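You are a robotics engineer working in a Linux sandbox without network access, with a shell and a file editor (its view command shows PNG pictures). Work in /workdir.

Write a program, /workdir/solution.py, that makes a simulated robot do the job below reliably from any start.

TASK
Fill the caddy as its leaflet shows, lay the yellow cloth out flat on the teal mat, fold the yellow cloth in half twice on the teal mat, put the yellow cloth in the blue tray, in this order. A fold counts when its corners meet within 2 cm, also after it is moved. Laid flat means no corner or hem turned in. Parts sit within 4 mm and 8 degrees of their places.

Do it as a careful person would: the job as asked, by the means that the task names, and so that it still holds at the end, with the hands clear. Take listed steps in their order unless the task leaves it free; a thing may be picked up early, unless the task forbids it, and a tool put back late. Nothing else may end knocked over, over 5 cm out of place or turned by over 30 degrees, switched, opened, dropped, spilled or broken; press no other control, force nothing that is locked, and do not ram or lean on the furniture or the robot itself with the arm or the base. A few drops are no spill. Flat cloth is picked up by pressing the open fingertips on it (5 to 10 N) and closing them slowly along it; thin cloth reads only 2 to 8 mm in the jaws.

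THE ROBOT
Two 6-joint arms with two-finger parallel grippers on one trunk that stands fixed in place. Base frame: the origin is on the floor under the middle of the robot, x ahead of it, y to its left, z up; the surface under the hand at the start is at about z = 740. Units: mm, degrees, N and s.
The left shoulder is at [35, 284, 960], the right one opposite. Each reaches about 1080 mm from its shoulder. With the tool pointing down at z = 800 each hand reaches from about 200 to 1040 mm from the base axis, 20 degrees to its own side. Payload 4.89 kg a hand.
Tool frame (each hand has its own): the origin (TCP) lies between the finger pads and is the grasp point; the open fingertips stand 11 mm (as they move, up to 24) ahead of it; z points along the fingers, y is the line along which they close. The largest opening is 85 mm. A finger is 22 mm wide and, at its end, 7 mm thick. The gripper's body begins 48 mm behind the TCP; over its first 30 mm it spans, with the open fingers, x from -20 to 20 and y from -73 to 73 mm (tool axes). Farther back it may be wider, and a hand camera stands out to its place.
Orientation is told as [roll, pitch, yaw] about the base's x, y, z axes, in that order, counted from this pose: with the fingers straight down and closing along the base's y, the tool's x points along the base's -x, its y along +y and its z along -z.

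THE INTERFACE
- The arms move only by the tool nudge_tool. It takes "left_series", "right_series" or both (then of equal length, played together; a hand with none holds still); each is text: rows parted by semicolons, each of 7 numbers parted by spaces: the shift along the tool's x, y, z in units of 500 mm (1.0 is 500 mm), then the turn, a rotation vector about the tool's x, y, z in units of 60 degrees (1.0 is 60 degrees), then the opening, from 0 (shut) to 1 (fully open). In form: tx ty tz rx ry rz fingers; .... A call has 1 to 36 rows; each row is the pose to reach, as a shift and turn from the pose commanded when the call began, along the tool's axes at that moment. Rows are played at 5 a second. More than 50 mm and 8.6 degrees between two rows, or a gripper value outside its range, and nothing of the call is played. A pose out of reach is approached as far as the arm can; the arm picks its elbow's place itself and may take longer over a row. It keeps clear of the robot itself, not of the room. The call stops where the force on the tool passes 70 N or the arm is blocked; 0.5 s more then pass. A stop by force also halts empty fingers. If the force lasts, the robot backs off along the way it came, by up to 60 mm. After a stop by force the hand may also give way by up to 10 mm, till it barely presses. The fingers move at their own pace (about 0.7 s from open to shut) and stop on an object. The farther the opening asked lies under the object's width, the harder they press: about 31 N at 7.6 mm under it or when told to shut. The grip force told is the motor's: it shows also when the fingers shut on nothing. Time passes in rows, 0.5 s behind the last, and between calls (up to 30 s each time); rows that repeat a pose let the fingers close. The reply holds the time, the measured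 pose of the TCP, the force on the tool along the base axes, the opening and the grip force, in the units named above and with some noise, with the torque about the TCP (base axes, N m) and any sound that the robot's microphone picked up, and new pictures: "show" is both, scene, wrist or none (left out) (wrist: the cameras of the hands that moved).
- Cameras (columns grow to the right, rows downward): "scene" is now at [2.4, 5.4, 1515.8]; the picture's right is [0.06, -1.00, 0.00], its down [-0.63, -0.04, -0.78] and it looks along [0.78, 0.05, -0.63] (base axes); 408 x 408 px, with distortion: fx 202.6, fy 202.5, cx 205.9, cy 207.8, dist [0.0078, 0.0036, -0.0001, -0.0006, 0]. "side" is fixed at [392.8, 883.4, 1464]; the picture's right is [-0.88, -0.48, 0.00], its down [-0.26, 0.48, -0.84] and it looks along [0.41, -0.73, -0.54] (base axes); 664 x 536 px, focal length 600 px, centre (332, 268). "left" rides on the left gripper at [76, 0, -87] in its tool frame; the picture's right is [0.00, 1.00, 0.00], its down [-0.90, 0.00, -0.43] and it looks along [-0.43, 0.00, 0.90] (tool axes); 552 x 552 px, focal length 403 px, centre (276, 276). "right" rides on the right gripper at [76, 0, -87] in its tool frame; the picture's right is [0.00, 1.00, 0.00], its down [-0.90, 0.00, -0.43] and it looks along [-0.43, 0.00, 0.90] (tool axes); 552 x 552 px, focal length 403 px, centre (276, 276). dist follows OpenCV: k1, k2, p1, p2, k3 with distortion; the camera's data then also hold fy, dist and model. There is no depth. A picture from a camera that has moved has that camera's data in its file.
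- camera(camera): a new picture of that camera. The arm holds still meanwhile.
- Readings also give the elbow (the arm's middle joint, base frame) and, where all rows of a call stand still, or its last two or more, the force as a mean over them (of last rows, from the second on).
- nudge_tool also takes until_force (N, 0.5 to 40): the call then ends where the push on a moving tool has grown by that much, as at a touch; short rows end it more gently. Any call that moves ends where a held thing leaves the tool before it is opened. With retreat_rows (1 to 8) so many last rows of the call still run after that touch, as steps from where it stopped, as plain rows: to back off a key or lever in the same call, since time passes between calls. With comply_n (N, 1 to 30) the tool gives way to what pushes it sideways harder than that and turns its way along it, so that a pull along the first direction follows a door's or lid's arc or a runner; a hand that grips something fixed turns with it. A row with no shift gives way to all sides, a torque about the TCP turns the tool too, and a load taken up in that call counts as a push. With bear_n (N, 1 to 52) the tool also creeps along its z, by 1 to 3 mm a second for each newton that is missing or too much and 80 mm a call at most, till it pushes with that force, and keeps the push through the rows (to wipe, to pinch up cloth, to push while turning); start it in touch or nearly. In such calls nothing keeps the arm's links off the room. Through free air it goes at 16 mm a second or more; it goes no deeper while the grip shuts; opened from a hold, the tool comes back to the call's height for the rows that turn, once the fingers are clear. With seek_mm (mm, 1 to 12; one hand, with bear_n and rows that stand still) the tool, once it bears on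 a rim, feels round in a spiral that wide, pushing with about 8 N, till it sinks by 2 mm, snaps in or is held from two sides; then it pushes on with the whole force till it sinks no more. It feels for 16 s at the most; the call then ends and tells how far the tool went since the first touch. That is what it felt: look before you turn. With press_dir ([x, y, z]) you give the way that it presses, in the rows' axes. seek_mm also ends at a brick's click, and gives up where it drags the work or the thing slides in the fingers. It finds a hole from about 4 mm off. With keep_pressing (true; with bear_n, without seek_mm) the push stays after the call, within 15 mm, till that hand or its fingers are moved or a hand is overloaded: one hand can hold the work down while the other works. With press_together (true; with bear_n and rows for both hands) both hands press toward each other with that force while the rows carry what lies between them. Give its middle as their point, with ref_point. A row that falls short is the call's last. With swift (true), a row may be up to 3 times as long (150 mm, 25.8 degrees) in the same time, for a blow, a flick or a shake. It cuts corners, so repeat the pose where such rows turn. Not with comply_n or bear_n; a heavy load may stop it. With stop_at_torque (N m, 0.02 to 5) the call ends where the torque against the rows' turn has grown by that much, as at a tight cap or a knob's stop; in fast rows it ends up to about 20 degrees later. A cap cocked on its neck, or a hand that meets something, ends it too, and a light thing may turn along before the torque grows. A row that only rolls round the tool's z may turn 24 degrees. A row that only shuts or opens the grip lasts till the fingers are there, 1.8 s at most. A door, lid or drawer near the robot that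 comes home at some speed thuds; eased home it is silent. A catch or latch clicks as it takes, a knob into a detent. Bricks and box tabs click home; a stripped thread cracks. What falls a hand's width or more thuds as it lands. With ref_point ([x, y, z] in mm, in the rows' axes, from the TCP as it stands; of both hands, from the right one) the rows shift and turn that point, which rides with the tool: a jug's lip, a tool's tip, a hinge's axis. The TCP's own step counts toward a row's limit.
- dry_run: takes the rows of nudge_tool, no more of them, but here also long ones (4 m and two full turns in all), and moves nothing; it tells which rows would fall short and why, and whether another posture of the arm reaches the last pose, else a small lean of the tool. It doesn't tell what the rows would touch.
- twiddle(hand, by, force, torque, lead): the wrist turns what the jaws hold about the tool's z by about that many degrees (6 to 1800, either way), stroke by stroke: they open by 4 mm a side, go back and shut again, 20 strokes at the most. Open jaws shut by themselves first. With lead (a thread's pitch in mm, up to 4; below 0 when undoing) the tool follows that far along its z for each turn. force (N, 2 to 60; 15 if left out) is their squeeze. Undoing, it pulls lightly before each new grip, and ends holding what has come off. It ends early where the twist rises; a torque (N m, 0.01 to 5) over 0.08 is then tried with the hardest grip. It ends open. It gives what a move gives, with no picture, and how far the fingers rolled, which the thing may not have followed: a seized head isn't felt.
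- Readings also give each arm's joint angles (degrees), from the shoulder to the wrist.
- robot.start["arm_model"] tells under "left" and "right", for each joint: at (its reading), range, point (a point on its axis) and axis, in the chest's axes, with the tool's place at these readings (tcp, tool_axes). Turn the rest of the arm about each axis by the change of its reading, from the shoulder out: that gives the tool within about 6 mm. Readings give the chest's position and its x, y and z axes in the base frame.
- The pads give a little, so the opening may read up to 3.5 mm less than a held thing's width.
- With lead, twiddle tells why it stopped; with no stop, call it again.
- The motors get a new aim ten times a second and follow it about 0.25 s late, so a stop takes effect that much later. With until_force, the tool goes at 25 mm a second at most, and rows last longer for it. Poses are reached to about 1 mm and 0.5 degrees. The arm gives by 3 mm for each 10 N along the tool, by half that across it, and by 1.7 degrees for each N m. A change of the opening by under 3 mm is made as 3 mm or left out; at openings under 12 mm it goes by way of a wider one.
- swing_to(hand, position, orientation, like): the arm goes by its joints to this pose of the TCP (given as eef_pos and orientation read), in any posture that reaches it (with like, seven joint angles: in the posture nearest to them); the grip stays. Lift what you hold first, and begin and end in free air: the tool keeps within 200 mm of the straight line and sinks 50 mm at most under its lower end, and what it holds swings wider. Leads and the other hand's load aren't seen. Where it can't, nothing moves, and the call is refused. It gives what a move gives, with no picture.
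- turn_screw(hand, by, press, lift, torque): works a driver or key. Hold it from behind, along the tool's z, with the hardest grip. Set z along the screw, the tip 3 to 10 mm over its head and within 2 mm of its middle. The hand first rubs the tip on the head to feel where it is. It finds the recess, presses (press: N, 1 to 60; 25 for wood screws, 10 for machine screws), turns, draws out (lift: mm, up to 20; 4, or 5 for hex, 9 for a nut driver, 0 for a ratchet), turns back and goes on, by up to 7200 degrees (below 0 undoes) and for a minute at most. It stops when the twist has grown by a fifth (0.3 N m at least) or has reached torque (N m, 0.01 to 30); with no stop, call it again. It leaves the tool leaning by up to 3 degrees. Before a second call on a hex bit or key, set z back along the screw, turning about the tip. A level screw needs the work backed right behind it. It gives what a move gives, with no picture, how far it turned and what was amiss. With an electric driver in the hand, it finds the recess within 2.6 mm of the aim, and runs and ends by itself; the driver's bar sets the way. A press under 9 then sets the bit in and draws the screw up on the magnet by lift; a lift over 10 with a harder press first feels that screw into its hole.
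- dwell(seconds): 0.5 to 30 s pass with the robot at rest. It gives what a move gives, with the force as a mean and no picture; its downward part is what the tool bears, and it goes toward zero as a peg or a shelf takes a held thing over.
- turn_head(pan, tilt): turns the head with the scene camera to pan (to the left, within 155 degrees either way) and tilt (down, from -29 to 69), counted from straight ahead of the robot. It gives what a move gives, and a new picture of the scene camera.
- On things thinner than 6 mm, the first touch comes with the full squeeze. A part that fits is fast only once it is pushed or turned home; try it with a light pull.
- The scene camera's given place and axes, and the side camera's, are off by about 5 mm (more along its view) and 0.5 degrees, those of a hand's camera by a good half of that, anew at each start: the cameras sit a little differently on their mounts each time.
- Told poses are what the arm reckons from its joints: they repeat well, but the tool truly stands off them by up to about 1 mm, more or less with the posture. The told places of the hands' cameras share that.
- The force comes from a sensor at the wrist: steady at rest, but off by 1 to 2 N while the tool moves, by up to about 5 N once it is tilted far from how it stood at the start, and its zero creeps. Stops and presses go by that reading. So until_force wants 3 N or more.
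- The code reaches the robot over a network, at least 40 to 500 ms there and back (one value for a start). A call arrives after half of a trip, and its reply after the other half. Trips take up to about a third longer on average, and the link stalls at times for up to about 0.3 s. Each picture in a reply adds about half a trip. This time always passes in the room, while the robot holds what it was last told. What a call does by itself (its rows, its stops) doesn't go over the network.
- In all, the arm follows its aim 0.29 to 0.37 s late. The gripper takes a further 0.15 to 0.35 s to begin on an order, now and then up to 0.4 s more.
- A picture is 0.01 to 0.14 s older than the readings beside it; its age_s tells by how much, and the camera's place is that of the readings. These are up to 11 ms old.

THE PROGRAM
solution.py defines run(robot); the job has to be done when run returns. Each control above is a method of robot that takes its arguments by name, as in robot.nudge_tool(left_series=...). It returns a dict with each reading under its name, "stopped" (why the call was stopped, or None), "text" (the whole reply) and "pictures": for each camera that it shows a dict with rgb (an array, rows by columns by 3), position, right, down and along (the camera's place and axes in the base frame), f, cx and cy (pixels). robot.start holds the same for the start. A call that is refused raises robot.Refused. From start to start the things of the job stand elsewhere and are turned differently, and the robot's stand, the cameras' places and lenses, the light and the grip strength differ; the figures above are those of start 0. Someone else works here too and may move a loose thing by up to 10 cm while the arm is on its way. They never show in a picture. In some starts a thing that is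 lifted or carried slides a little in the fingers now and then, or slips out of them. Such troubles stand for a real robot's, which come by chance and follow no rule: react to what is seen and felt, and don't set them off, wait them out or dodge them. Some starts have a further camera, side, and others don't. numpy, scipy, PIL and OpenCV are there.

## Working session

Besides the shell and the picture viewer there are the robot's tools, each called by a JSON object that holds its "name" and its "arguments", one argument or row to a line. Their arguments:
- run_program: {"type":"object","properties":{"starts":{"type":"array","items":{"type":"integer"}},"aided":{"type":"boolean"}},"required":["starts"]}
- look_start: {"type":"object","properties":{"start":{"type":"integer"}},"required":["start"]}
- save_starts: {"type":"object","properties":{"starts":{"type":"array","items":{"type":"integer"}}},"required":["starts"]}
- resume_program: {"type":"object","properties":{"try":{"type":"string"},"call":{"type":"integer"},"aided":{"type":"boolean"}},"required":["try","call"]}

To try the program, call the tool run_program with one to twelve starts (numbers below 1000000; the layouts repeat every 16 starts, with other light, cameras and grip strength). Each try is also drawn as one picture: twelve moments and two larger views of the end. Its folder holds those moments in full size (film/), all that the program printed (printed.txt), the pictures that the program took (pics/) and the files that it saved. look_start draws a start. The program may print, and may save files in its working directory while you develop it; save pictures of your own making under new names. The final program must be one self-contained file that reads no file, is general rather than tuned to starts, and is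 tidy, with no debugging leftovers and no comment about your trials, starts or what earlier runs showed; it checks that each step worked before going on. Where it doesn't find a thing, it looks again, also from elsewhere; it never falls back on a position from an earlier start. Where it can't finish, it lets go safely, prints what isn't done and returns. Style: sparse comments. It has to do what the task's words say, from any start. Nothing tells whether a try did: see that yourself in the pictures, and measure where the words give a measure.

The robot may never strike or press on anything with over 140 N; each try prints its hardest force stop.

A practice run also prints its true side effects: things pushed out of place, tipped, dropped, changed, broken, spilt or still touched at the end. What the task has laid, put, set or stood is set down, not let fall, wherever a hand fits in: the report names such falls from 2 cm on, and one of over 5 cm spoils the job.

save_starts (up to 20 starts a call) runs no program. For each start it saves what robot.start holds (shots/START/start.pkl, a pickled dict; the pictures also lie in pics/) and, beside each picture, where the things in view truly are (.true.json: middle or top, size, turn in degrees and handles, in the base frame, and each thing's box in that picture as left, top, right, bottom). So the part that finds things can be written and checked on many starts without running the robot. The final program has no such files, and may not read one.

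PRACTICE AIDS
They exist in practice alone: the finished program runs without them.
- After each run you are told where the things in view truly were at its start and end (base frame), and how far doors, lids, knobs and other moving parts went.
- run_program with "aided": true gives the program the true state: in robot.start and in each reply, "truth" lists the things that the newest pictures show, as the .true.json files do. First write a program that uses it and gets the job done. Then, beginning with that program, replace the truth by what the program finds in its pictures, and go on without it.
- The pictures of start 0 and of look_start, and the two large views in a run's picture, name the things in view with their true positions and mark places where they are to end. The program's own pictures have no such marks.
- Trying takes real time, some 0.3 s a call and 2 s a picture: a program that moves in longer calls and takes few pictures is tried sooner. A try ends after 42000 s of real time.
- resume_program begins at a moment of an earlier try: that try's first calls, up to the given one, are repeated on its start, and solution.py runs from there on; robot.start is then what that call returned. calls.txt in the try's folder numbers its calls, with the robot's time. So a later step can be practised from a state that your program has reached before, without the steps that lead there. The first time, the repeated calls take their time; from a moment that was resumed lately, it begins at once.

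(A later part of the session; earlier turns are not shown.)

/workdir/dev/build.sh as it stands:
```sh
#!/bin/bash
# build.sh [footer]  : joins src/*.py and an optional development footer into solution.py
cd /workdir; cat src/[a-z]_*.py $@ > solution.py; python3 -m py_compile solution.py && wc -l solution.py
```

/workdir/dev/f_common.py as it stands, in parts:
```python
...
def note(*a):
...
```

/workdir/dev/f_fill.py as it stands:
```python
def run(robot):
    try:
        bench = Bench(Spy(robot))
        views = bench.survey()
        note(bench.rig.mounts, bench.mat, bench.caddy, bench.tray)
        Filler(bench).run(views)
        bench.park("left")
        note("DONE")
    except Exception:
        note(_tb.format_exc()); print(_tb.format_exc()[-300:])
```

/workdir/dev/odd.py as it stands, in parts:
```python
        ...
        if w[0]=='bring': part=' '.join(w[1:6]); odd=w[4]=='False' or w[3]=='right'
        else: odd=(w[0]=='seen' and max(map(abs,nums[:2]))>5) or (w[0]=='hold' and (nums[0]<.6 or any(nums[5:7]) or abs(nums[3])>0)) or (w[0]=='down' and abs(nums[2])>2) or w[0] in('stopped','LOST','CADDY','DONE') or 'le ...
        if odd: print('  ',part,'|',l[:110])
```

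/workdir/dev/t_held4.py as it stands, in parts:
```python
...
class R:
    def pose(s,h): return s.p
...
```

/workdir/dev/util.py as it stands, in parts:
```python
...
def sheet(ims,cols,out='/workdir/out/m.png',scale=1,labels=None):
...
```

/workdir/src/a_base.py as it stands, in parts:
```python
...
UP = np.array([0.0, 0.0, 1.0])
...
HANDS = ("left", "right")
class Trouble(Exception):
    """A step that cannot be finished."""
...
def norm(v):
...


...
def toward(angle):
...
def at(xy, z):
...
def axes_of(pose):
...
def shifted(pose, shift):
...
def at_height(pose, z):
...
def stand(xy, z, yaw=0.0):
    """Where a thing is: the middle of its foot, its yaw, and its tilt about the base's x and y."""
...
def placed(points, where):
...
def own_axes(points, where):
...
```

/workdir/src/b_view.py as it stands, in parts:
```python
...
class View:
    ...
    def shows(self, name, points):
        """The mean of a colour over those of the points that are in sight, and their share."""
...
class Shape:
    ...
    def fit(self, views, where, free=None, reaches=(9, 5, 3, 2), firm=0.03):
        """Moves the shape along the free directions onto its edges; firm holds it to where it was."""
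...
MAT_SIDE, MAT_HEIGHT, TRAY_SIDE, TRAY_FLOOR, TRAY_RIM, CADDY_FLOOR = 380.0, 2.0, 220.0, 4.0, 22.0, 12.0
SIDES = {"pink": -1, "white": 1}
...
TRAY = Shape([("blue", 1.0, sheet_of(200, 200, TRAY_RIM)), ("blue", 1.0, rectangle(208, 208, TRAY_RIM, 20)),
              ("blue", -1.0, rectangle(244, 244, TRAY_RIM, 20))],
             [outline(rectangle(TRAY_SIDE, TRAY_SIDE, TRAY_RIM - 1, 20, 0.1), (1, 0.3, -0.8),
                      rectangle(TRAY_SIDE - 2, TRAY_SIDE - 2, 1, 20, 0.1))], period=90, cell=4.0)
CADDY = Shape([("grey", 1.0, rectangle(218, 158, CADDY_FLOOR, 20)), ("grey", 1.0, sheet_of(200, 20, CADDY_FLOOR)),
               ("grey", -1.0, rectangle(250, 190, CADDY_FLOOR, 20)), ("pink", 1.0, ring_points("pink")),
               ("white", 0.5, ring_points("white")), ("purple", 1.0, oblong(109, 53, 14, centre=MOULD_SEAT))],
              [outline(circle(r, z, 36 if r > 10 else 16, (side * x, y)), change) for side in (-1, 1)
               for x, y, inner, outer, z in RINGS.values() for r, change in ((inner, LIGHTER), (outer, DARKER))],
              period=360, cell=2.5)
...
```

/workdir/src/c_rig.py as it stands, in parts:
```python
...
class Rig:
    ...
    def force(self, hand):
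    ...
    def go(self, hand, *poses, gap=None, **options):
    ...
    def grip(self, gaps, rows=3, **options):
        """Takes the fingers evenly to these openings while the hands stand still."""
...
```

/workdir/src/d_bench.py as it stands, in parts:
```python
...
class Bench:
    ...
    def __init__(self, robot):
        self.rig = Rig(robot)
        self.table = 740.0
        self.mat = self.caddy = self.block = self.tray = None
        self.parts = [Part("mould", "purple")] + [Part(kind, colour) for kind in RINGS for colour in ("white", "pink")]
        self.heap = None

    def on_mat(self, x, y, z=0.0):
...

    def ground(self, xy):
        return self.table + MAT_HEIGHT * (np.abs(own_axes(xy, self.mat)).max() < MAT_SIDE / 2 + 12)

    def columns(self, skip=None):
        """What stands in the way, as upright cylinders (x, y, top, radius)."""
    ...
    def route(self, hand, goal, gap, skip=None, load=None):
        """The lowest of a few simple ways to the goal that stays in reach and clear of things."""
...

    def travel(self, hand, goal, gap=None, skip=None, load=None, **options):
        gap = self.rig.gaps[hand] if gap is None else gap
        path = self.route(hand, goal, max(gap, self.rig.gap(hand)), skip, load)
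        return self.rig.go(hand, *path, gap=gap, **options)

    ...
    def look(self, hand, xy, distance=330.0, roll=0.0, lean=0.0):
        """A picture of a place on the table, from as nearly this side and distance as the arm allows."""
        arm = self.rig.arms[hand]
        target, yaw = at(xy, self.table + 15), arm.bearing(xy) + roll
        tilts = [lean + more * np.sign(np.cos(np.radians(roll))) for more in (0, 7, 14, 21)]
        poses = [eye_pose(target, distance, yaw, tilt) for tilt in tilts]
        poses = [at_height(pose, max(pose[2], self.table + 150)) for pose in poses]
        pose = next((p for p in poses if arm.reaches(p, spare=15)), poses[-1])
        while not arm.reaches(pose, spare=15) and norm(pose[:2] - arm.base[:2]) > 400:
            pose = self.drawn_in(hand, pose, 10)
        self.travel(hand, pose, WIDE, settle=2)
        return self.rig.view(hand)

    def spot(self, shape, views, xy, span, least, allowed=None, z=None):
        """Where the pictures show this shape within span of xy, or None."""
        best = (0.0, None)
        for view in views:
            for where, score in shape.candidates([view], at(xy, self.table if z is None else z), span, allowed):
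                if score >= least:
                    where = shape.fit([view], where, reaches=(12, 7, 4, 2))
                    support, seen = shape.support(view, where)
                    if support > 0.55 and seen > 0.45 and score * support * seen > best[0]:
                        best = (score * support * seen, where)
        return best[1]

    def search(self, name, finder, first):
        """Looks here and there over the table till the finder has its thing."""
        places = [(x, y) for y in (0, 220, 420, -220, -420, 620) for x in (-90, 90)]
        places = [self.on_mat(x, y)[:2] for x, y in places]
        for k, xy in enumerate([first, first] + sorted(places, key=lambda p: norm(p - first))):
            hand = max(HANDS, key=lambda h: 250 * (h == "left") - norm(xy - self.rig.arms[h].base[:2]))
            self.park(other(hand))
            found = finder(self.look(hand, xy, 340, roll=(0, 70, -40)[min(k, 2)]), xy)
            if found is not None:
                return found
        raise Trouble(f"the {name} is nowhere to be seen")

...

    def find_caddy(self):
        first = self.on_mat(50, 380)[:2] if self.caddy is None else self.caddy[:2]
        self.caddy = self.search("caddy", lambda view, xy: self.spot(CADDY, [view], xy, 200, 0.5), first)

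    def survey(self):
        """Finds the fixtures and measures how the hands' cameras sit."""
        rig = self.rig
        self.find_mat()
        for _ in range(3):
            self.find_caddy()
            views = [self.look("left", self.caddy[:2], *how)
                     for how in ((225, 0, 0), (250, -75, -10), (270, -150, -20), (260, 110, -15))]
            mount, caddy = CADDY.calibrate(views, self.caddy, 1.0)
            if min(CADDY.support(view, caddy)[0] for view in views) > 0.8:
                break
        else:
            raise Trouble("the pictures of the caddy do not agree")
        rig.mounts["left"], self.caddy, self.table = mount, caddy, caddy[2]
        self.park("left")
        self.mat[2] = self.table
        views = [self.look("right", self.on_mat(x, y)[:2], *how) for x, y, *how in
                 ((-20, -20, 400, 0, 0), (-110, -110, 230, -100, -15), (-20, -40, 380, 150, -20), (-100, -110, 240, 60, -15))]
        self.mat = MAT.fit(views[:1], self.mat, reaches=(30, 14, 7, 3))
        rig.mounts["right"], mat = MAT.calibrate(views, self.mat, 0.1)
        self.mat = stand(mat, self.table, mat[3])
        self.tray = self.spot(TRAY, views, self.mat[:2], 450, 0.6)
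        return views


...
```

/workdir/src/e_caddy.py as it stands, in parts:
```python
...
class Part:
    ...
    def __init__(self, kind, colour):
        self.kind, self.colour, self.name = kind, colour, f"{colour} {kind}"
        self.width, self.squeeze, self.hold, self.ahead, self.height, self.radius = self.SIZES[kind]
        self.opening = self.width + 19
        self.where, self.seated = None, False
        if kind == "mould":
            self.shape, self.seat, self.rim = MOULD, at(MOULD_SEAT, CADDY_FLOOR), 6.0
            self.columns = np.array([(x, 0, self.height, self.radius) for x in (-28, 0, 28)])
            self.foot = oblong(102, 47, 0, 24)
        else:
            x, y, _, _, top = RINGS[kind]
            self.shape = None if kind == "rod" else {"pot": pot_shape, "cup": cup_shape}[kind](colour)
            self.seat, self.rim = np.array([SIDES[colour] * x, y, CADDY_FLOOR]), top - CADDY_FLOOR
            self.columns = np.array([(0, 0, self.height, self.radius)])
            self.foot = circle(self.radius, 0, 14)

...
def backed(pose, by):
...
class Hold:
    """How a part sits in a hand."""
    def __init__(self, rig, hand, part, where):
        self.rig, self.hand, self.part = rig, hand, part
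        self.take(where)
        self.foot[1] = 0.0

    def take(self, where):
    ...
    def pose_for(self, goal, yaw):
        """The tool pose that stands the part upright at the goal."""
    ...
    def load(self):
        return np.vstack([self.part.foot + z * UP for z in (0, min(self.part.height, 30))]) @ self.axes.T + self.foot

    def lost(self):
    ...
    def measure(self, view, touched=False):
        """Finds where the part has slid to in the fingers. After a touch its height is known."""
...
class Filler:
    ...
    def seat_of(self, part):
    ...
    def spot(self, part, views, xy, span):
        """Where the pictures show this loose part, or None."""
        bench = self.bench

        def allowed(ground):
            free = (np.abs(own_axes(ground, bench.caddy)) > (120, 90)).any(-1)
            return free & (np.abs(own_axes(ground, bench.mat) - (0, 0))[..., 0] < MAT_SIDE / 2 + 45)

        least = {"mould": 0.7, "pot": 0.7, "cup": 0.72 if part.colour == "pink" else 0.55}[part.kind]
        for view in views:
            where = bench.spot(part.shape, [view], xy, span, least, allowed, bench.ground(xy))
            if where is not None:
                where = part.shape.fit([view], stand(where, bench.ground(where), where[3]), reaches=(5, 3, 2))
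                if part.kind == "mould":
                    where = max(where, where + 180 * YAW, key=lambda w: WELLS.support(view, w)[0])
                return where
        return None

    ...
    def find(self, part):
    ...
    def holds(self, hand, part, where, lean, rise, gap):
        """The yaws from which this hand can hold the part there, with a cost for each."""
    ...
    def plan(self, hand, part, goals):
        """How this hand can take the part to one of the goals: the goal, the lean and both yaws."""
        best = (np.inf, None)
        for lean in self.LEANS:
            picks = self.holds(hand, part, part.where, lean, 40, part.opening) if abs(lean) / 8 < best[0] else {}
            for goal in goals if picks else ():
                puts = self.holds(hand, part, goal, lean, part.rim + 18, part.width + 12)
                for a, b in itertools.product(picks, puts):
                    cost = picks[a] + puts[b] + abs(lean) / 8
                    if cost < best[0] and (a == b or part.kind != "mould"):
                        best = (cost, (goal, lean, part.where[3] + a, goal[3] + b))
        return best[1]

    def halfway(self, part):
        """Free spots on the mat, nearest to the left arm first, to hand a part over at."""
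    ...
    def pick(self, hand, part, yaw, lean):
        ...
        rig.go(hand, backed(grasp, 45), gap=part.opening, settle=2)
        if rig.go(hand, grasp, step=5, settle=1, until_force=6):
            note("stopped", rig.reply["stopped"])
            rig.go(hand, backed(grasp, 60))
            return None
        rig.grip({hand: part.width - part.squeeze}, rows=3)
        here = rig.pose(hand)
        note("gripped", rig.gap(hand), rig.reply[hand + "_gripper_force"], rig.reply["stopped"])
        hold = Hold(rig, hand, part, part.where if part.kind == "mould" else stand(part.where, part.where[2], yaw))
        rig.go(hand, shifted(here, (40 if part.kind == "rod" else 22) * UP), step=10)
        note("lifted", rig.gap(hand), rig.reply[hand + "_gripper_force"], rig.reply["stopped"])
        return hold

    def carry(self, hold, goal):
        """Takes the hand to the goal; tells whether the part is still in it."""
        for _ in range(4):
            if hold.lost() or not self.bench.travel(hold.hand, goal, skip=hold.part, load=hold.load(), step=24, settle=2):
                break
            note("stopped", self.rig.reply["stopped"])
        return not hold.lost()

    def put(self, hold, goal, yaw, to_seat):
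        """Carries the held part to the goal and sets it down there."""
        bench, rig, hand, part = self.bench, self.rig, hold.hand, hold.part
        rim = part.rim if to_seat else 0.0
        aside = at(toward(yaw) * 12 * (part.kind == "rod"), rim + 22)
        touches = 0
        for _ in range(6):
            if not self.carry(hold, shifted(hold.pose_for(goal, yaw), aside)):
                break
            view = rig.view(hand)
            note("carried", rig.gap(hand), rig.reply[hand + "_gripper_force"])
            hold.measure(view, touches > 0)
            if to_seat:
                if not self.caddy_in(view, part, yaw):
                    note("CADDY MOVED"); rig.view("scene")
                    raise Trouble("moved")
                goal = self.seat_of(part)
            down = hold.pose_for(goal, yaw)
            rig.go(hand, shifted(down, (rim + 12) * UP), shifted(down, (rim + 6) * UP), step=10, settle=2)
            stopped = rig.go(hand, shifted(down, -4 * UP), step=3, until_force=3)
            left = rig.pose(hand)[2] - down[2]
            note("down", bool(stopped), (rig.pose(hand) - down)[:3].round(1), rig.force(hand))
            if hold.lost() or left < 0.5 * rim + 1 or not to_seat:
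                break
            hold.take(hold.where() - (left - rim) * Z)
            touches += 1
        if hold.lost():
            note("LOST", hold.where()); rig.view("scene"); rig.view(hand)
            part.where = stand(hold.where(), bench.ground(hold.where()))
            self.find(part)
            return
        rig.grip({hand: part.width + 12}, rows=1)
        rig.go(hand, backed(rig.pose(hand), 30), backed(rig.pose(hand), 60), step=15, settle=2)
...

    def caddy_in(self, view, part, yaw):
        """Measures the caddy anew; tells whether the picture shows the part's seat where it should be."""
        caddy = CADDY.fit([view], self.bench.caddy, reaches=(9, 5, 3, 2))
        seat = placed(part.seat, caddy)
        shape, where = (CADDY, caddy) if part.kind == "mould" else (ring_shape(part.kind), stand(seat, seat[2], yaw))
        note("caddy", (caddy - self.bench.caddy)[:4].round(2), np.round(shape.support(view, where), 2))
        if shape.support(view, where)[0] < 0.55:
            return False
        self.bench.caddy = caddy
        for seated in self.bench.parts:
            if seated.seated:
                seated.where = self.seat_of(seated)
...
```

View /workdir/out/m.png

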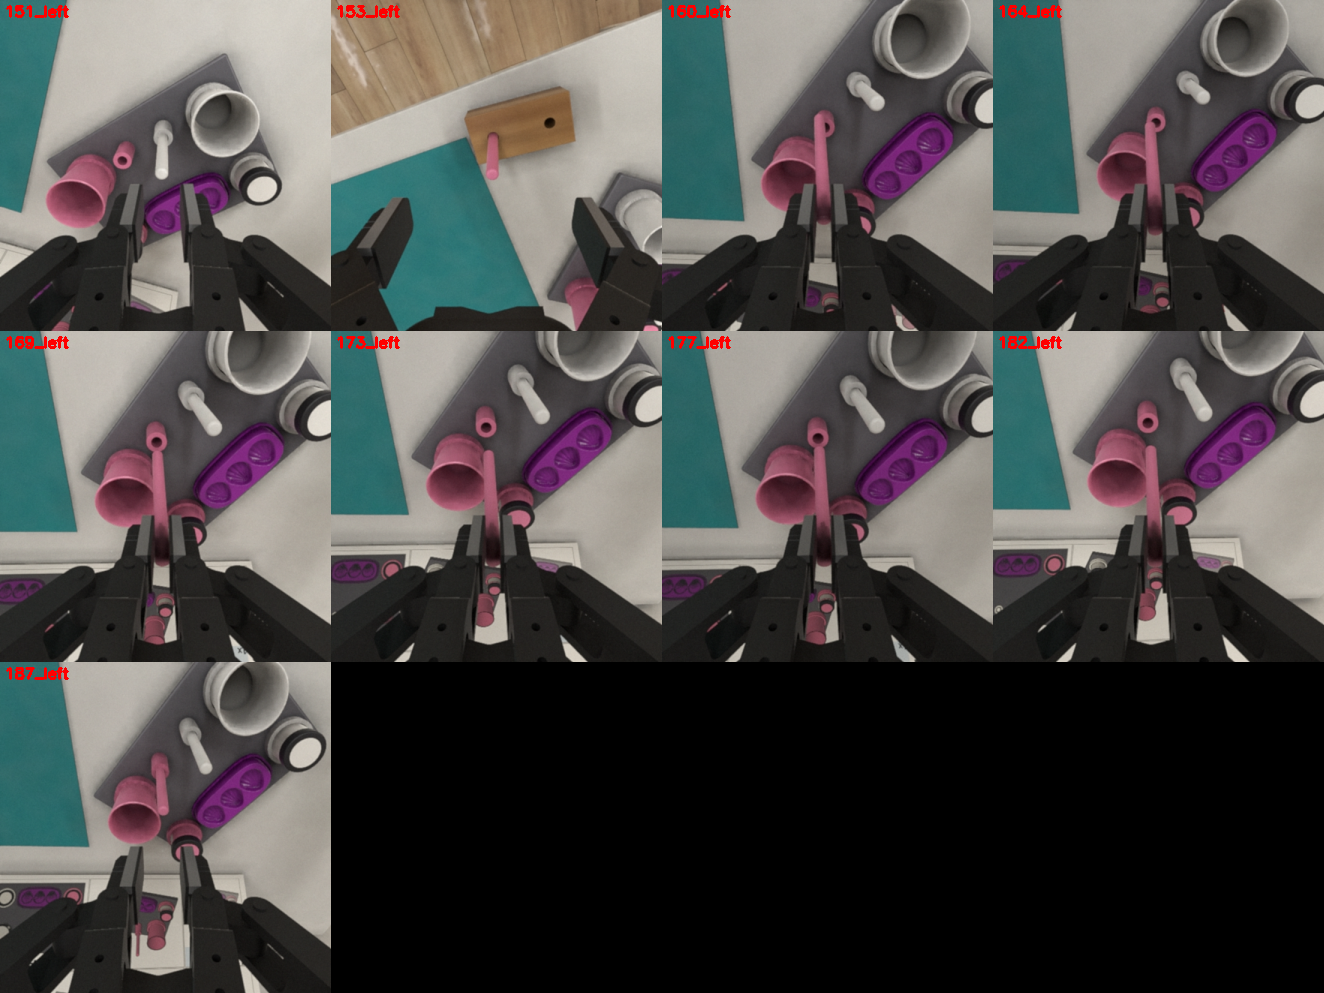

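```bash
cd /workdir; python3 - <<'E'
p='src/e_caddy.py'; s=open(p).read()
a=s.index('    def carry(self'); b=s.index('    def caddy_in')
s=s[:a]+'''    def carry(self, hold, goal):
        """Takes the hand to the goal; tells whether the part is still in it."""
        for _ in range(4):
            if hold.lost() or not self.bench.travel(hold.hand, goal, step=24, settle=2):
                break
            note("stopped", self.rig.reply["stopped"])
        return not hold.lost()

    def put(self, hold, goal, yaw, to_seat):
        """Carries the held part to the goal and sets it down there, or on the mat if it will not go in."""
        bench, rig, hand, part = self.bench, self.rig, hold.hand, hold.part
        touches = 0
        for attempt in range(8):
            if to_seat and attempt >= 5:
                (goal, yaw), to_seat = self.replan(hold, self.halfway(part)), False
            rim = part.rim if to_seat else 0.0
            aside = at(toward(yaw) * 12 * (part.kind == "rod"), rim + 24)
            if not self.carry(hold, shifted(hold.pose_for(goal, yaw), aside)):
                break
            view = rig.view(hand)
            note("carried", rig.gap(hand), rig.reply[hand + "_gripper_force"])
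            hold.measure(view, touches > 0)
            if to_seat and not self.caddy_in(view, part, yaw):
                note("CADDY MOVED")
                bench.find_caddy(hand)
                goal, yaw = self.replan(hold, [self.seat_of(part)])
                continue
            goal = self.seat_of(part) if to_seat else goal
            down = hold.pose_for(goal, yaw)
            left = self.lower(hold, down, rim)
            if hold.lost() or not to_seat or left < (rim - 10 if touches and part.kind == "rod" else min(6, rim / 2 + 1)):
                break
            hold.take(hold.where() - (left - rim) * Z)
            touches += 1
        del bench.holds[hand]
        if hold.lost():
            note("LOST", hold.where())
            part.where = stand(hold.where(), bench.ground(hold.where()))
            self.find(part)
            return
        rig.grip({hand: part.width + 12}, rows=1)
        rig.go(hand, backed(rig.pose(hand), 30), backed(rig.pose(hand), 65), step=15, settle=2)
        part.where = goal
        if to_seat:
            self.confirm(rig.view(hand), part)

    def replan(self, hold, goals):
        """The first of the goals, with a yaw, at which the part can be set down as it is held."""
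        part = hold.part
        for goal in goals:
            yaws = self.holds(hold.hand, part, goal, hold.lean, part.rim + 24, part.width + 12)
            if yaws and (part.kind != "rod" or goal[2] > self.bench.table + MAT_HEIGHT + 1):
                return goal, goal[3] + min(yaws, key=yaws.get)
        raise Trouble(f"there is no place to set the {part.name} down")

    def lower(self, hold, down, rim):
        """Lowers the part till it bears; returns how far it stopped short."""
        rig, hand = self.rig, hold.hand
        rod = hold.part.kind == "rod"
        rig.go(hand, shifted(down, (rim + 14) * UP), shifted(down, (rim + 6) * UP), step=10, settle=2)
        rig.go(hand, shifted(down, -14 * UP), step=3, until_force=7 if rod else 3)
        note("down", (rig.pose(hand) - down)[:3].round(1), rig.force(hand))
        if rod and rig.pose(hand)[2] - down[2] > rim - 5 and not hold.lost():
            rig.grip({hand: rig.gaps[hand]}, bear_n=7, seek_mm=3, press_dir=list(-UP @ axes_of(down)))
            note("seek", (rig.pose(hand) - down)[:3].round(1), rig.reply["stopped"])
        return rig.pose(hand)[2] - down[2]

    def confirm(self, view, part):
        """Checks that the part sits in its seat; if not, finds where it is."""
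        self.move_caddy(CADDY.fit([view], self.bench.caddy, reaches=(4, 2), firm=1.0))
        seat = self.seat_of(part)
        if part.kind == "rod":
            share = view.shows("pink" if part.colour == "pink" else "pale", placed(np.outer(range(45, 100, 3), UP), seat))[0]
            part.seated, where = share > 0.8, seat
            note("confirm", round(share, 2))
        else:
            where = part.shape.fit([view], seat, reaches=(12, 7, 4, 2))
            support = part.shape.support(view, where)[0]
            part.seated = support > 0.5 and norm(where[:2] - seat[:2]) < 3.2 and abs(where[3] - seat[3]) < 6
            note("confirm", round(support, 2), (where - seat)[:4])
        part.where = seat if part.seated else where

'''+s[b:]
a=s.index('        self.bench.caddy = caddy\n        for seated')
s=s[:a]+'''        self.move_caddy(caddy)
        return True

    def move_caddy(self, caddy):
        self.bench.caddy = caddy
        for part in self.bench.parts:
            if part.seated:
                part.where = self.seat_of(part)
'''
s=s.replace('''        hold = Hold(rig, hand, part, part.where if part.kind == "mould" else stand(part.where, part.where[2], yaw))
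        rig.go(hand, shifted(here, (40 if part.kind == "rod" else 22) * UP), step=10)
''','''        where = part.where if part.kind == "mould" else stand(part.where, part.where[2], yaw)
        hold = bench.holds[hand] = Hold(rig, hand, part, where)
        rig.go(hand, shifted(here, part.lift * UP), step=10)
''')
s=s.replace('''        self.opening = self.width + 19
''','''        self.opening, self.lift = self.width + 19, 58 if kind == "rod" else 26
''')
s=s.replace("picks = self.holds(hand, part, part.where, lean, 40, part.opening)","picks = self.holds(hand, part, part.where, lean, part.lift + 14, part.opening)")
s=s.replace("lean, part.rim + 18, part.width + 12)","lean, part.rim + 24, part.width + 12)")
s=s.replace('''        self.rig, self.hand, self.part = rig, hand, part
''','''        self.rig, self.hand, self.part, self.lean = rig, hand, part, rig.pose(hand)[4]
''')
s=s.replace('''        return np.vstack([self.part.foot + z * UP for z in (0, min(self.part.height, 30))]) @ self.axes.T + self.foot
''','''        """Points of the part in tool axes, with room for it to slide down."""
        return np.vstack([self.part.foot + z * UP for z in (-10, min(self.part.height, 30))]) @ self.axes.T + self.foot
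''')
s=s.replace("self.seat, self.rim = np.array([SIDES[colour] * x, y, CADDY_FLOOR]), top - CADDY_FLOOR","self.seat, self.rim = np.array([SIDES[colour] * x, y, CADDY_FLOOR]), min(top - CADDY_FLOOR, 30)")
s=s.replace('''            free = (np.abs(own_axes(ground, bench.caddy)) > (120, 90)).any(-1)
            return free & (np.abs(own_axes(ground, bench.mat) - (0, 0))[..., 0] < MAT_SIDE / 2 + 45)
''','''            free = (np.abs(own_axes(ground, bench.caddy)) > (120, 90)).any(-1)
            free |= np.linalg.norm(ground - part.where[:2], axis=-1) < 20 if part.where is not None else False
            return free & (np.abs(own_axes(ground, bench.mat)[..., 0]) < MAT_SIDE / 2 + 45)
''')
s=s.replace('''            where = bench.spot(part.shape, [view], xy, span, least, allowed, bench.ground(xy))''','''            where = bench.spot(part.shape, [view], xy, span, least, allowed, bench.ground(xy))''')
open(p,'w').write(s)
p='src/d_bench.py'; s=open(p).read()
s=s.replace('''        self.heap = None
''','''        self.holds = {}
''')
s=s.replace('''    def ground(self, xy):
''','''    def ground(self, xy):
        if self.caddy is not None and (np.abs(own_axes(xy, self.caddy)) < (115, 85)).all():
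            return self.table + CADDY_FLOOR
''')
s=s.replace('''    def travel(self, hand, goal, gap=None, skip=None, load=None, **options):
        gap = self.rig.gaps[hand] if gap is None else gap
        path = self.route(hand, goal, max(gap, self.rig.gap(hand)), skip, load)
''','''    def travel(self, hand, goal, gap=None, **options):
        """Takes a hand to the goal. One that holds a part keeps its grip."""
        hold = self.holds.get(hand)
        gap = self.rig.gaps[hand] if gap is None or hold else gap
        path = self.route(hand, goal, max(gap, self.rig.gap(hand)), hold and hold.part, hold and hold.load())
''')
s=s.replace('''        poses = [at_height(pose, max(pose[2], self.table + 150)) for pose in poses]''','''        poses = [at_height(pose, max(pose[2], self.table + 150 + 90 * (hand in self.holds))) for pose in poses]''')
s=s.replace('''    def search(self, name, finder, first):''','''    def search(self, name, finder, first, hands=HANDS):''')
s=s.replace('''            hand = max(HANDS, key=lambda h: 250 * (h == "left") - norm(xy - self.rig.arms[h].base[:2]))''','''            hand = max(hands, key=lambda h: 250 * (h == "left") - norm(xy - self.rig.arms[h].base[:2]))''')
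s=s.replace('''    def find_caddy(self):
        first = self.on_mat(50, 380)[:2] if self.caddy is None else self.caddy[:2]
        self.caddy = self.search("caddy", lambda view, xy: self.spot(CADDY, [view], xy, 200, 0.5), first)
''','''    def find_caddy(self, *hands):
        first = self.on_mat(50, 380)[:2] if self.caddy is None else self.caddy[:2]
        self.caddy = self.search("caddy", lambda view, xy: self.spot(CADDY, [view], xy, 200, 0.5, 0.4), first, hands or HANDS)

    def find_tray(self):
        first = self.on_mat(-90, -335)[:2] if self.tray is None else self.tray[:2]
        self.tray = self.search("blue tray", lambda view, xy: self.spot(TRAY, [view], xy, 200, 0.6), first, ["right"])
''')
s=s.replace("def spot(self, shape, views, xy, span, least, allowed=None, z=None):","def spot(self, shape, views, xy, span, least, supported=0.55, allowed=None, z=None):")
s=s.replace("if support > 0.55 and seen","if support > supported and seen")
s=s.replace("        self.tray = self.spot(TRAY, views, self.mat[:2], 450, 0.6)\n","        self.find_tray()\n")
open(p,'w').write(s)
p='src/e_caddy.py'; s=open(p).read()
s=s.replace("xy, span, least, allowed, bench.ground(xy))","xy, span, least, 0.55, allowed, bench.ground(xy))")
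s=s.replace('''                bench.find_caddy(hand)
''','''                bench.find_caddy(hand)
                self.move_caddy(bench.caddy)
''')
open(p,'w').write(s)
E
sed -i "s/(w\[0\]=='down' and abs(nums\[2\])>2)/(w[0]=='down' and abs(nums[2])>2.5) or w[0]=='seek' or (w[0]=='confirm' and (nums[0]<.7 or (len(nums)>2 and max(map(abs,nums[1:3]))>1.5)))/; s/or any(nums\[5:7\]) or abs(nums\[3\])>0/or max(map(abs,nums[3:7]))>2.5/" dev/odd.py
dev/build.sh dev/f_common.py dev/f_fill.py; grep -n "lifted\|LOST" runs/018_start7/log.txt runs/018_start8/log.txt | head -4
```

```text
1168 solution.py
runs/018_start7/log.txt:5:[31 71s 73r] lifted 41.1 0.0 None
runs/018_start7/log.txt:6:[31 71s 73r] LOST [807.79 -52.57 763.91 -14.87   0.     0.  ]
runs/018_start7/log.txt:10:[41 85s 90r] lifted 46.0 21.7 None
runs/018_start7/log.txt:18:[56 115s 129r] lifted 42.0 19.2 None
```

```bash
cd /workdir; for r in 006 007 008 009 010 011 012 013 014 015 016; do echo $r $(ls runs/${r}_start0/pics | grep png | grep -v ^000 | sed 's/.png//' | tr '\n' ' '); done; cat runs/007_start0/log.txt | cut -c1-220; cat runs/015_start0/log.txt | cut -c1-200
```

```text
006 157_right 161_right 164_right 166_right 168_right 169_side 171_right 172_side 173_scene 175_left
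007 177_left 184_left 191_left 198_left 205_left
008 208_side 214_side 216_side 218_side 220_side 222_side 224_side 226_side 228_side 231_side 234_side 237_right
009 209_side 214_side 216_side 218_side 221_side 223_side 225_side 227_side 229_side 231_side 234_side 238_right
010 221_side 223_side 225_side 227_side 229_side 233_side 236_right
011 230_side 237_right 246_side 248_side 250_side 251_left 252_right 254_side 255_left 259_right
012 247_side 249_side 251_side 253_side 255_side 257_side 259_side 265_right
013 261_side 265_left 270_right 274_right 284_side 286_side 288_side 290_side 292_side 293_left 299_right
014 231_side 236_side 241_left 246_left 247_side 252_left 256_left 257_side 263_left 267_left 268_side 273_left 277_left 278_side 284_left 288_left 290_left
015 262_side 265_side 269_left 271_left 275_right 277_right 283_right 285_right 287_right
016 288_right 289_side 294_side 296_right 297_side 307_side 309_side 311_side 317_right 321_side 322_right 324_side 325_right 327_side 331_right
[3 379s 121r] [ 799.2  170.3 1125.3   10.    35.     0.5]
[6 388s 150r] 2.0 ([[727, 29, 743], [798, 112, 743], [801, 17, 743], [802, -194, 761]], 0.45, 784.0, {})
[9 401s 188r] [ 780.1  170.5 1125.9   99.8    0.3  -35.1]
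[12 410s 219r] 2.0 ([[719, -35, 743], [899, 68, 743], [704, 54, 743], [775, -200, 759]], 0.49, 780.0, {})
[15 420s 246r] [ 939.7   -0.  1124.8   10.1   35.     0.1]
[18 429s 274r] 2.0 ([[715, -81, 743], [921, 51, 749], [832, -31, 747], [652, -140, 762]], 0.41, 786.0, {})
[21 439s 301r] [ 700.4   99.2 1123.4   10.4   35.3   -0.6]
[24 448s 332r] 2.0 ([[701, -37, 743], [796, 58, 743], [794, -11, 748], [904, -189, 763]], 0.45, 781.0, {})
[3 546s 18r]  ([[670, 137, 743], [929, 132, 743], [929, -128, 743], [678, -128, 762]], 0.92, 762.0, {}) [56.1, 56.1]
[6 553s 32r] spread left [15.68 15.58 -8.96 -0.    0.2  -0.5 ] [-1.  -0.8  7.6] 76.5
[9 555s 37r] ([[670, 137, 743], [944, 148, 743], [930, -129, 743], [678, -128, 762]], 0.94, 762.0, {})
[12 562s 55r] spread right [ 15.28 -15.48  -8.56  -0.3    0.2    0.6 ] [-2.7  1.2 10. ] 77.2
[15 563s 60r] ([[670, 137, 743], [944, 148, 743], [944, -140, 743], [678, -128, 762]], 0.94, 762.0, {})
[19 576s 85r] spread right [-14.68 -15.48  -3.97   0.    -0.3    0.  ] [0.1 1.1 3.3] 60.9
[22 578s 90r] ([[650, 117, 743], [922, 127, 744], [927, -161, 743], [651, -155, 762]], 0.97, 762.0, {})
[24 583s 95r] ([[650, 117, 743], [922, 127, 744], [927, -161, 743], [651, -155, 762]], 0.97, 762.0, {})
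```

```bash
cd /workdir; python3 - <<'E'
import sys; sys.path.insert(0,'dev')
from util import *
L=['006/157_right','006/161_right','006/175_left','007/184_left','007/191_left','007/198_left','007/205_left','008/237_right','009/238_right','010/236_right','011/259_right','012/265_right','013/274_right','013/299_right','015/287_right','016/317_right']
sheet([f'runs/{l[:3]}_start0/pics/{l[4:]}.png' for l in L],4,scale=.75,labels=L)
E
```

```text
(no output)
```

View /workdir/out/m.png

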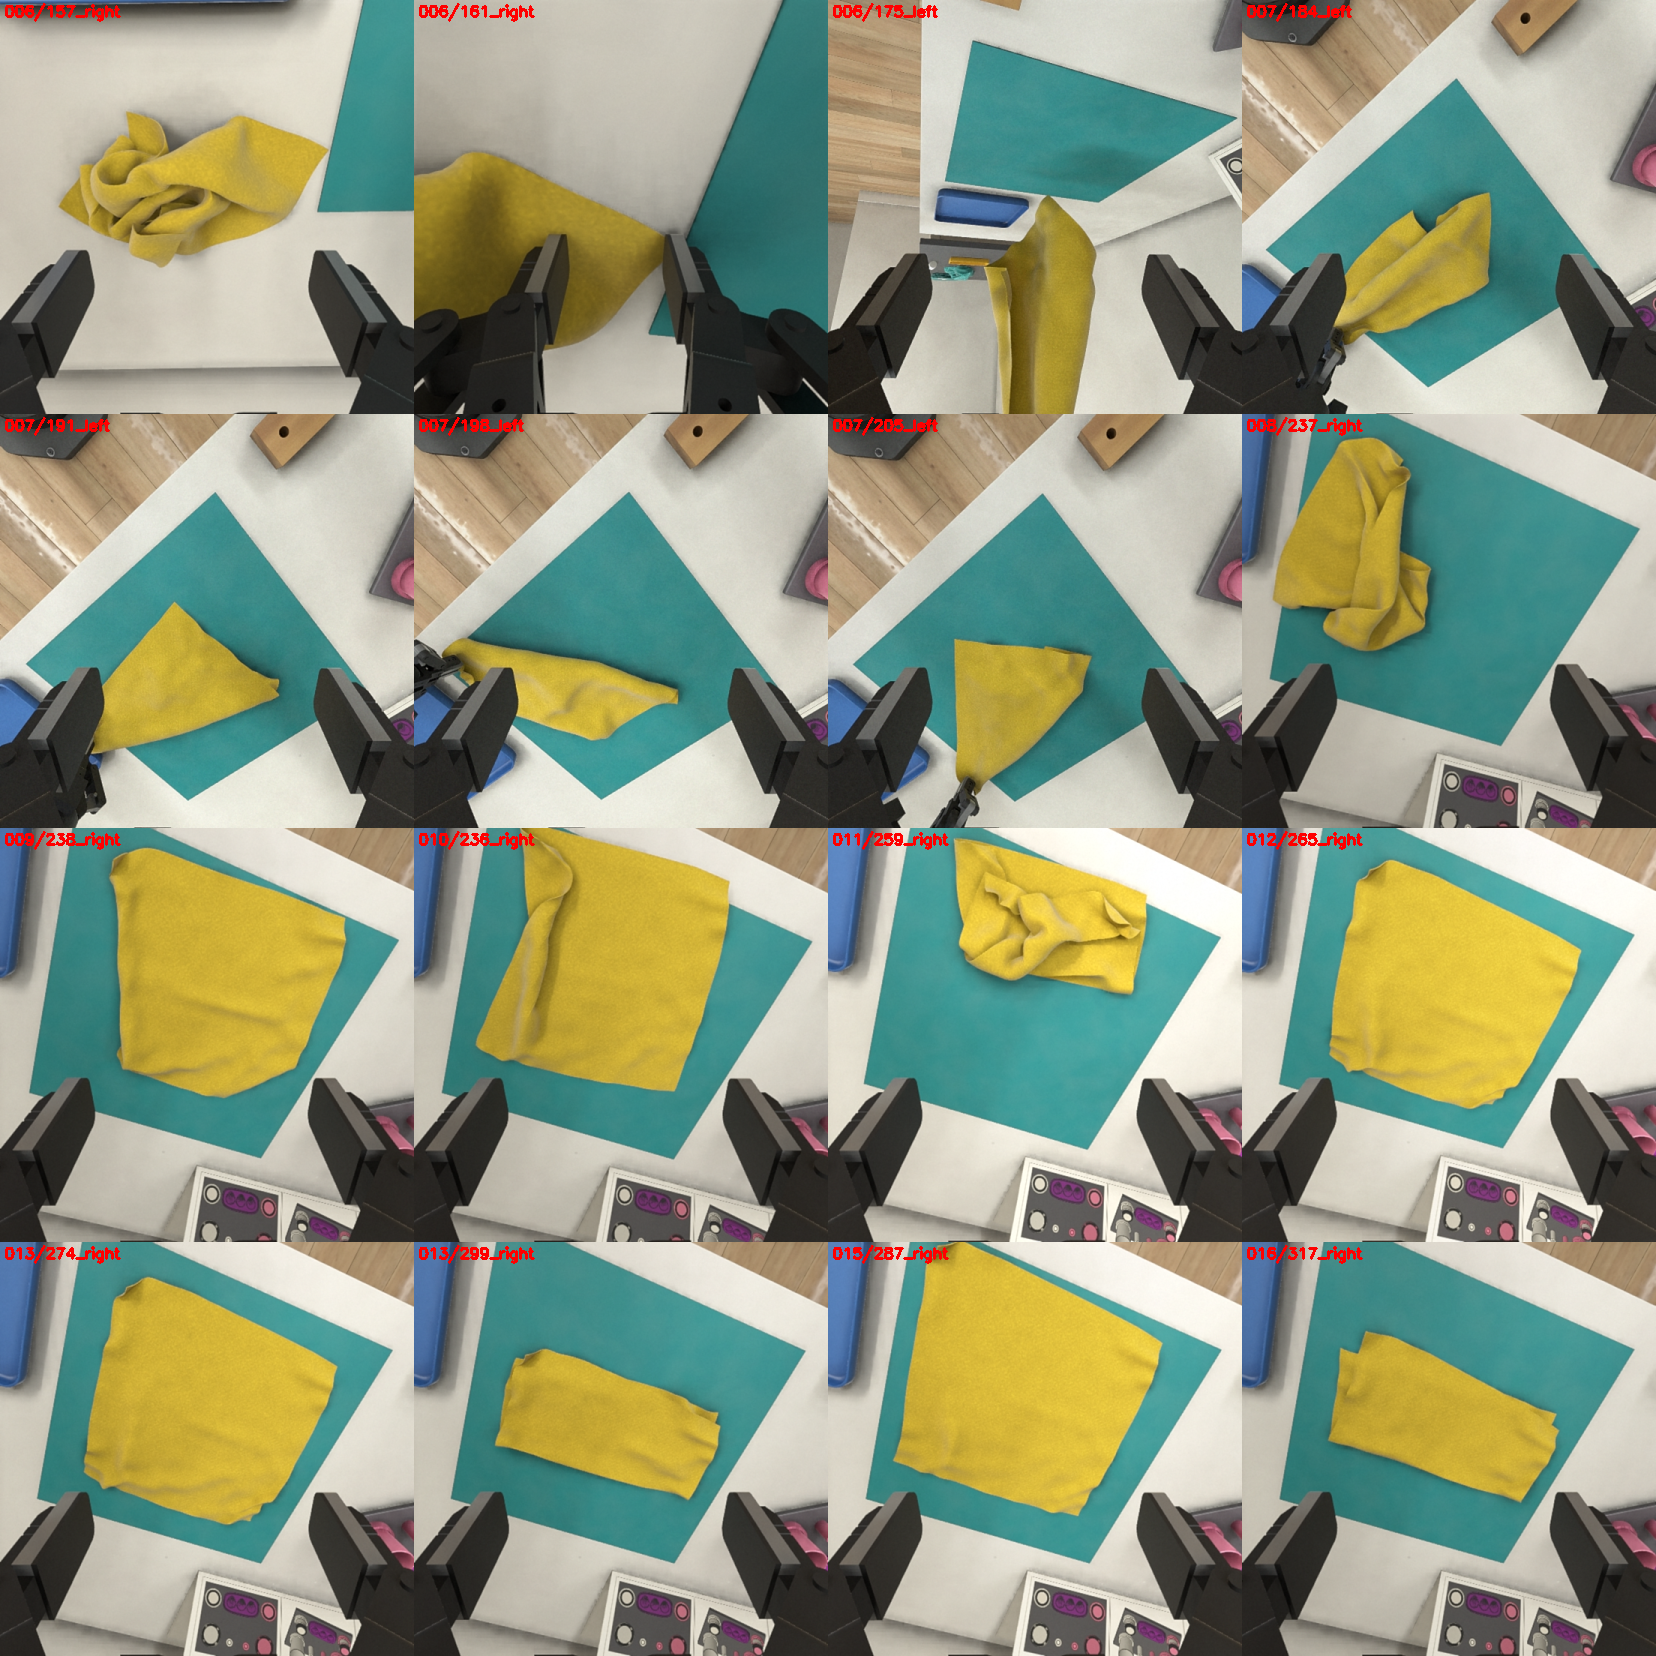

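```bash
cd /workdir; tail -42 runs/016_start0/calls.txt | cut -c1-110 | awk 'NR%1==0' | head -34 | cut -c1-70; cat runs/016_start0/log.txt | cut -c1-200; tail -8 runs/012_start0/calls.txt | cut -c1-80; cat runs/012_start0/log.txt | cut -c1-200; sed -n '/^def run/,$p' runs/012_start0/solution.py
```

```text
237 582.8 s camera
238 583.2 s camera
239 588.2 s nudge_tool
240 590.4 s nudge_tool
241 592.0 s nudge_tool
242 594.2 s nudge_tool
243 594.4 s camera
244 595.9 s nudge_tool
245 596.1 s camera
246 596.3 s camera
247 598.9 s nudge_tool
248 602.9 s nudge_tool
249 605.3 s nudge_tool
250 607.1 s nudge_tool
251 610.8 s nudge_tool
252 612.8 s nudge_tool
253 614.5 s nudge_tool
254 619.0 s nudge_tool
255 619.1 s camera
256 623.5 s nudge_tool
257 623.6 s camera
258 627.8 s nudge_tool
259 627.9 s camera
260 629.9 s nudge_tool
261 632.3 s nudge_tool
262 636.4 s nudge_tool
263 639.7 s nudge_tool
264 639.8 s camera
265 642.9 s nudge_tool
266 645.0 s nudge_tool
267 653.1 s nudge_tool
268 653.2 s camera
269 653.6 s camera
270 657.3 s nudge_tool
[1 0s 96r]  ([[650, 117, 743], [922, 127, 744], [927, -161, 743], [651, -155, 762]], 0.97, 762.0, {}) [85.3, 85.3]
[5 594s 124r] [-0.7 -0.1 10.6]
[6 594s 126r] pressed ([[650, 117, 743], [922, 127, 744], [927, -161, 743], [640, -167, 742]], 0.97, 754.0, {}) [85.3, 0.0]
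[9 596s 131r]  ([[650, 117, 743], [922, 127, 744], [927, -161, 743], [643, -163, 756]], 0.97, 756.0, {}) [85.3, 56.4]
[14 611s 161r] pinch left 0.9 gap 2.7 20.1 [-1.2 -0.9  6.4] [ 1.4  -0.49  4.38  0.21  0.1   0.3 ]
[17 619s 206r] pinch right 1.8 gap 9.9 29.9 [0.3 0.1 6.8] [ 0.5   0.69  5.78 -0.09 -0.   -0.1 ]
[18 619s 207r] pinched ([[684, 132, 743], [909, 127, 744], [904, -165, 743], [664, -147, 756]], 0.81, 769.0, {}) [2.0, 9.9]
[20 624s 236r] back ([[676, 155, 793], [673, 139, 764], [707, -146, 779], [658, -110, 755]], 0.12, 905.0, {}) [2.0, 9.9]
[22 628s 265r] down ([[758, 155, 743], [738, 140, 743], [757, -149, 744], [727, -123, 754]], 0.47, 771.0, {}) [2.0, 9.9]
[27 640s 291r] ([[758, 155, 743], [738, 140, 743], [757, -149, 744], [726, -123, 754]], 0.5, 768.0, {})
[30 653s 364r] pinch right 2.1 gap 2.7 7.6 [ 0.3 -0.3  7.3] [0.85 1.05 6.08 0.1  0.2  0.1 ]
[31 653s 366r] pinched ([[757, 131, 743], [740, 126, 743], [764, -132, 744], [732, -105, 755]], 0.43, 779.0, {}) [85.3, 2.7]
[34 657s 401r] up ([[747, 84, 770], [753, 91, 755], [773, 49, 750], [754, 34, 775]], 0.1, 909.0, {}) [85.3, 2.7]
[37 662s 435r] down ([[747, 63, 743], [762, 73, 743], [767, 13, 746], [779, -13, 743]], 0.22, 782.0, {}) [85.3, 2.7]
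[41 668s 462r] ([[742, 30, 743], [756, 44, 743], [772, -16, 744], [782, -54, 743]], 0.26, 778.0, {})
211 536.5 s camera
212 541.1 s nudge_tool
213 541.2 s camera
214 543.6 s nudge_tool
215 546.0 s nudge_tool
216 549.9 s nudge_tool
217 552.6 s nudge_tool
218 552.7 s camera
[0 0s 91r] [862.4  80.4 767.3 -39.4   0.2   0. ] [ 867.4 -110.4  767.7   39.     0.1    0. ]
[2 528s 117r] up ([[646, 162, 815], [684, 98, 1018], [684, -102, 1010], [637, -83, 782]], 0.17, 1044.0, {}) [2.4, 2.0]
[2 528s 117r] [ 0.1 -0.3 -1. ] [-0.3  0.  -0.8]
[4 531s 126r] 100 ([[577, 153, 800], [625, 103, 1003], [623, -108, 999], [589, -92, 769]], 0.18, 1030.0, {}) [2.4, 2.0]
[4 531s 126r] [ 0.4  0.  -0.8] [ 0.1  0.1 -0.2]
[6 532s 136r] 104 ([[576, 153, 801], [624, 106, 1004], [622, -111, 999], [587, -91, 769]], 0.18, 1031.0, {}) [2.4, 2.0]
[6 532s 136r] [ 0.3 -0.2 -0.6] [-0.7  0.1 -0.5]
[8 534s 145r] 108 ([[578, 154, 800], [624, 111, 1003], [623, -115, 998], [587, -93, 769]], 0.17, 1030.0, {}) [2.4, 2.0]
[8 534s 145r] [-0.3 -0.5 -0.6] [-0.3  0.5 -0.7]
[10 536s 155r] graze ([[668, 156, 746], [704, 108, 944], [703, -113, 939], [629, -36, 748]], 0.27, 971.0, {}) [2.4, 2.0]
[12 541s 180r] down ([[670, 137, 743], [910, 110, 743], [911, -117, 743], [680, -128, 762]], 0.86, 767.0, {}) [2.4, 2.0]
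[12 541s 180r] [-0.5  0.2 -0.3] [-0.7  0.5  0.2]
[17 553s 198r] ([[670, 137, 743], [929, 132, 743], [929, -128, 743], [678, -128, 762]], 0.91, 762.0, {})
def run(robot):
  try:
    bench = resumed(robot, 0, M0); rig = bench.rig; rig.gaps = {"left": 0, "right": 0}
    def both(x, z, half, yaw=45, lean=0):
        return {h: tilted((x, S[h]*half, z), -S[h]*yaw, 0, lean) for h in HANDS}
    note(rig.pose("left"), rig.pose("right"))
    path(rig, [both(780, 900, 95, 60), both(680, 1050, 97, 60)], step=25, settle=3); snap(bench, "up"); note(rig.force("left"), rig.force("right"))
    for half in (100, 104, 108):
        path(rig, [both(620, 1035, half)], step=20, settle=3); snap(bench, half); note(rig.force("left"), rig.force("right"))
        if rig.force("right")[1] - rig.force("left")[1] > 3: break
    half -= 2
    path(rig, [both(700, 975, half)], step=20, settle=0); snap(bench, "graze")
    path(rig, [both(850, 830, half), both(905, 771, half)], step=20, settle=2); snap(bench, "down"); note(rig.force("left"), rig.force("right"))
    rig.grip({"left": 56, "right": 56}, rows=1)
    rig.move({h: [shifted(rig.pose(h), (-20, 0, 120))] for h in HANDS}, step=20)
    top_view(bench)
  except Exception:
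        note(_tb.format_exc()); print(_tb.format_exc()[-600:])
```

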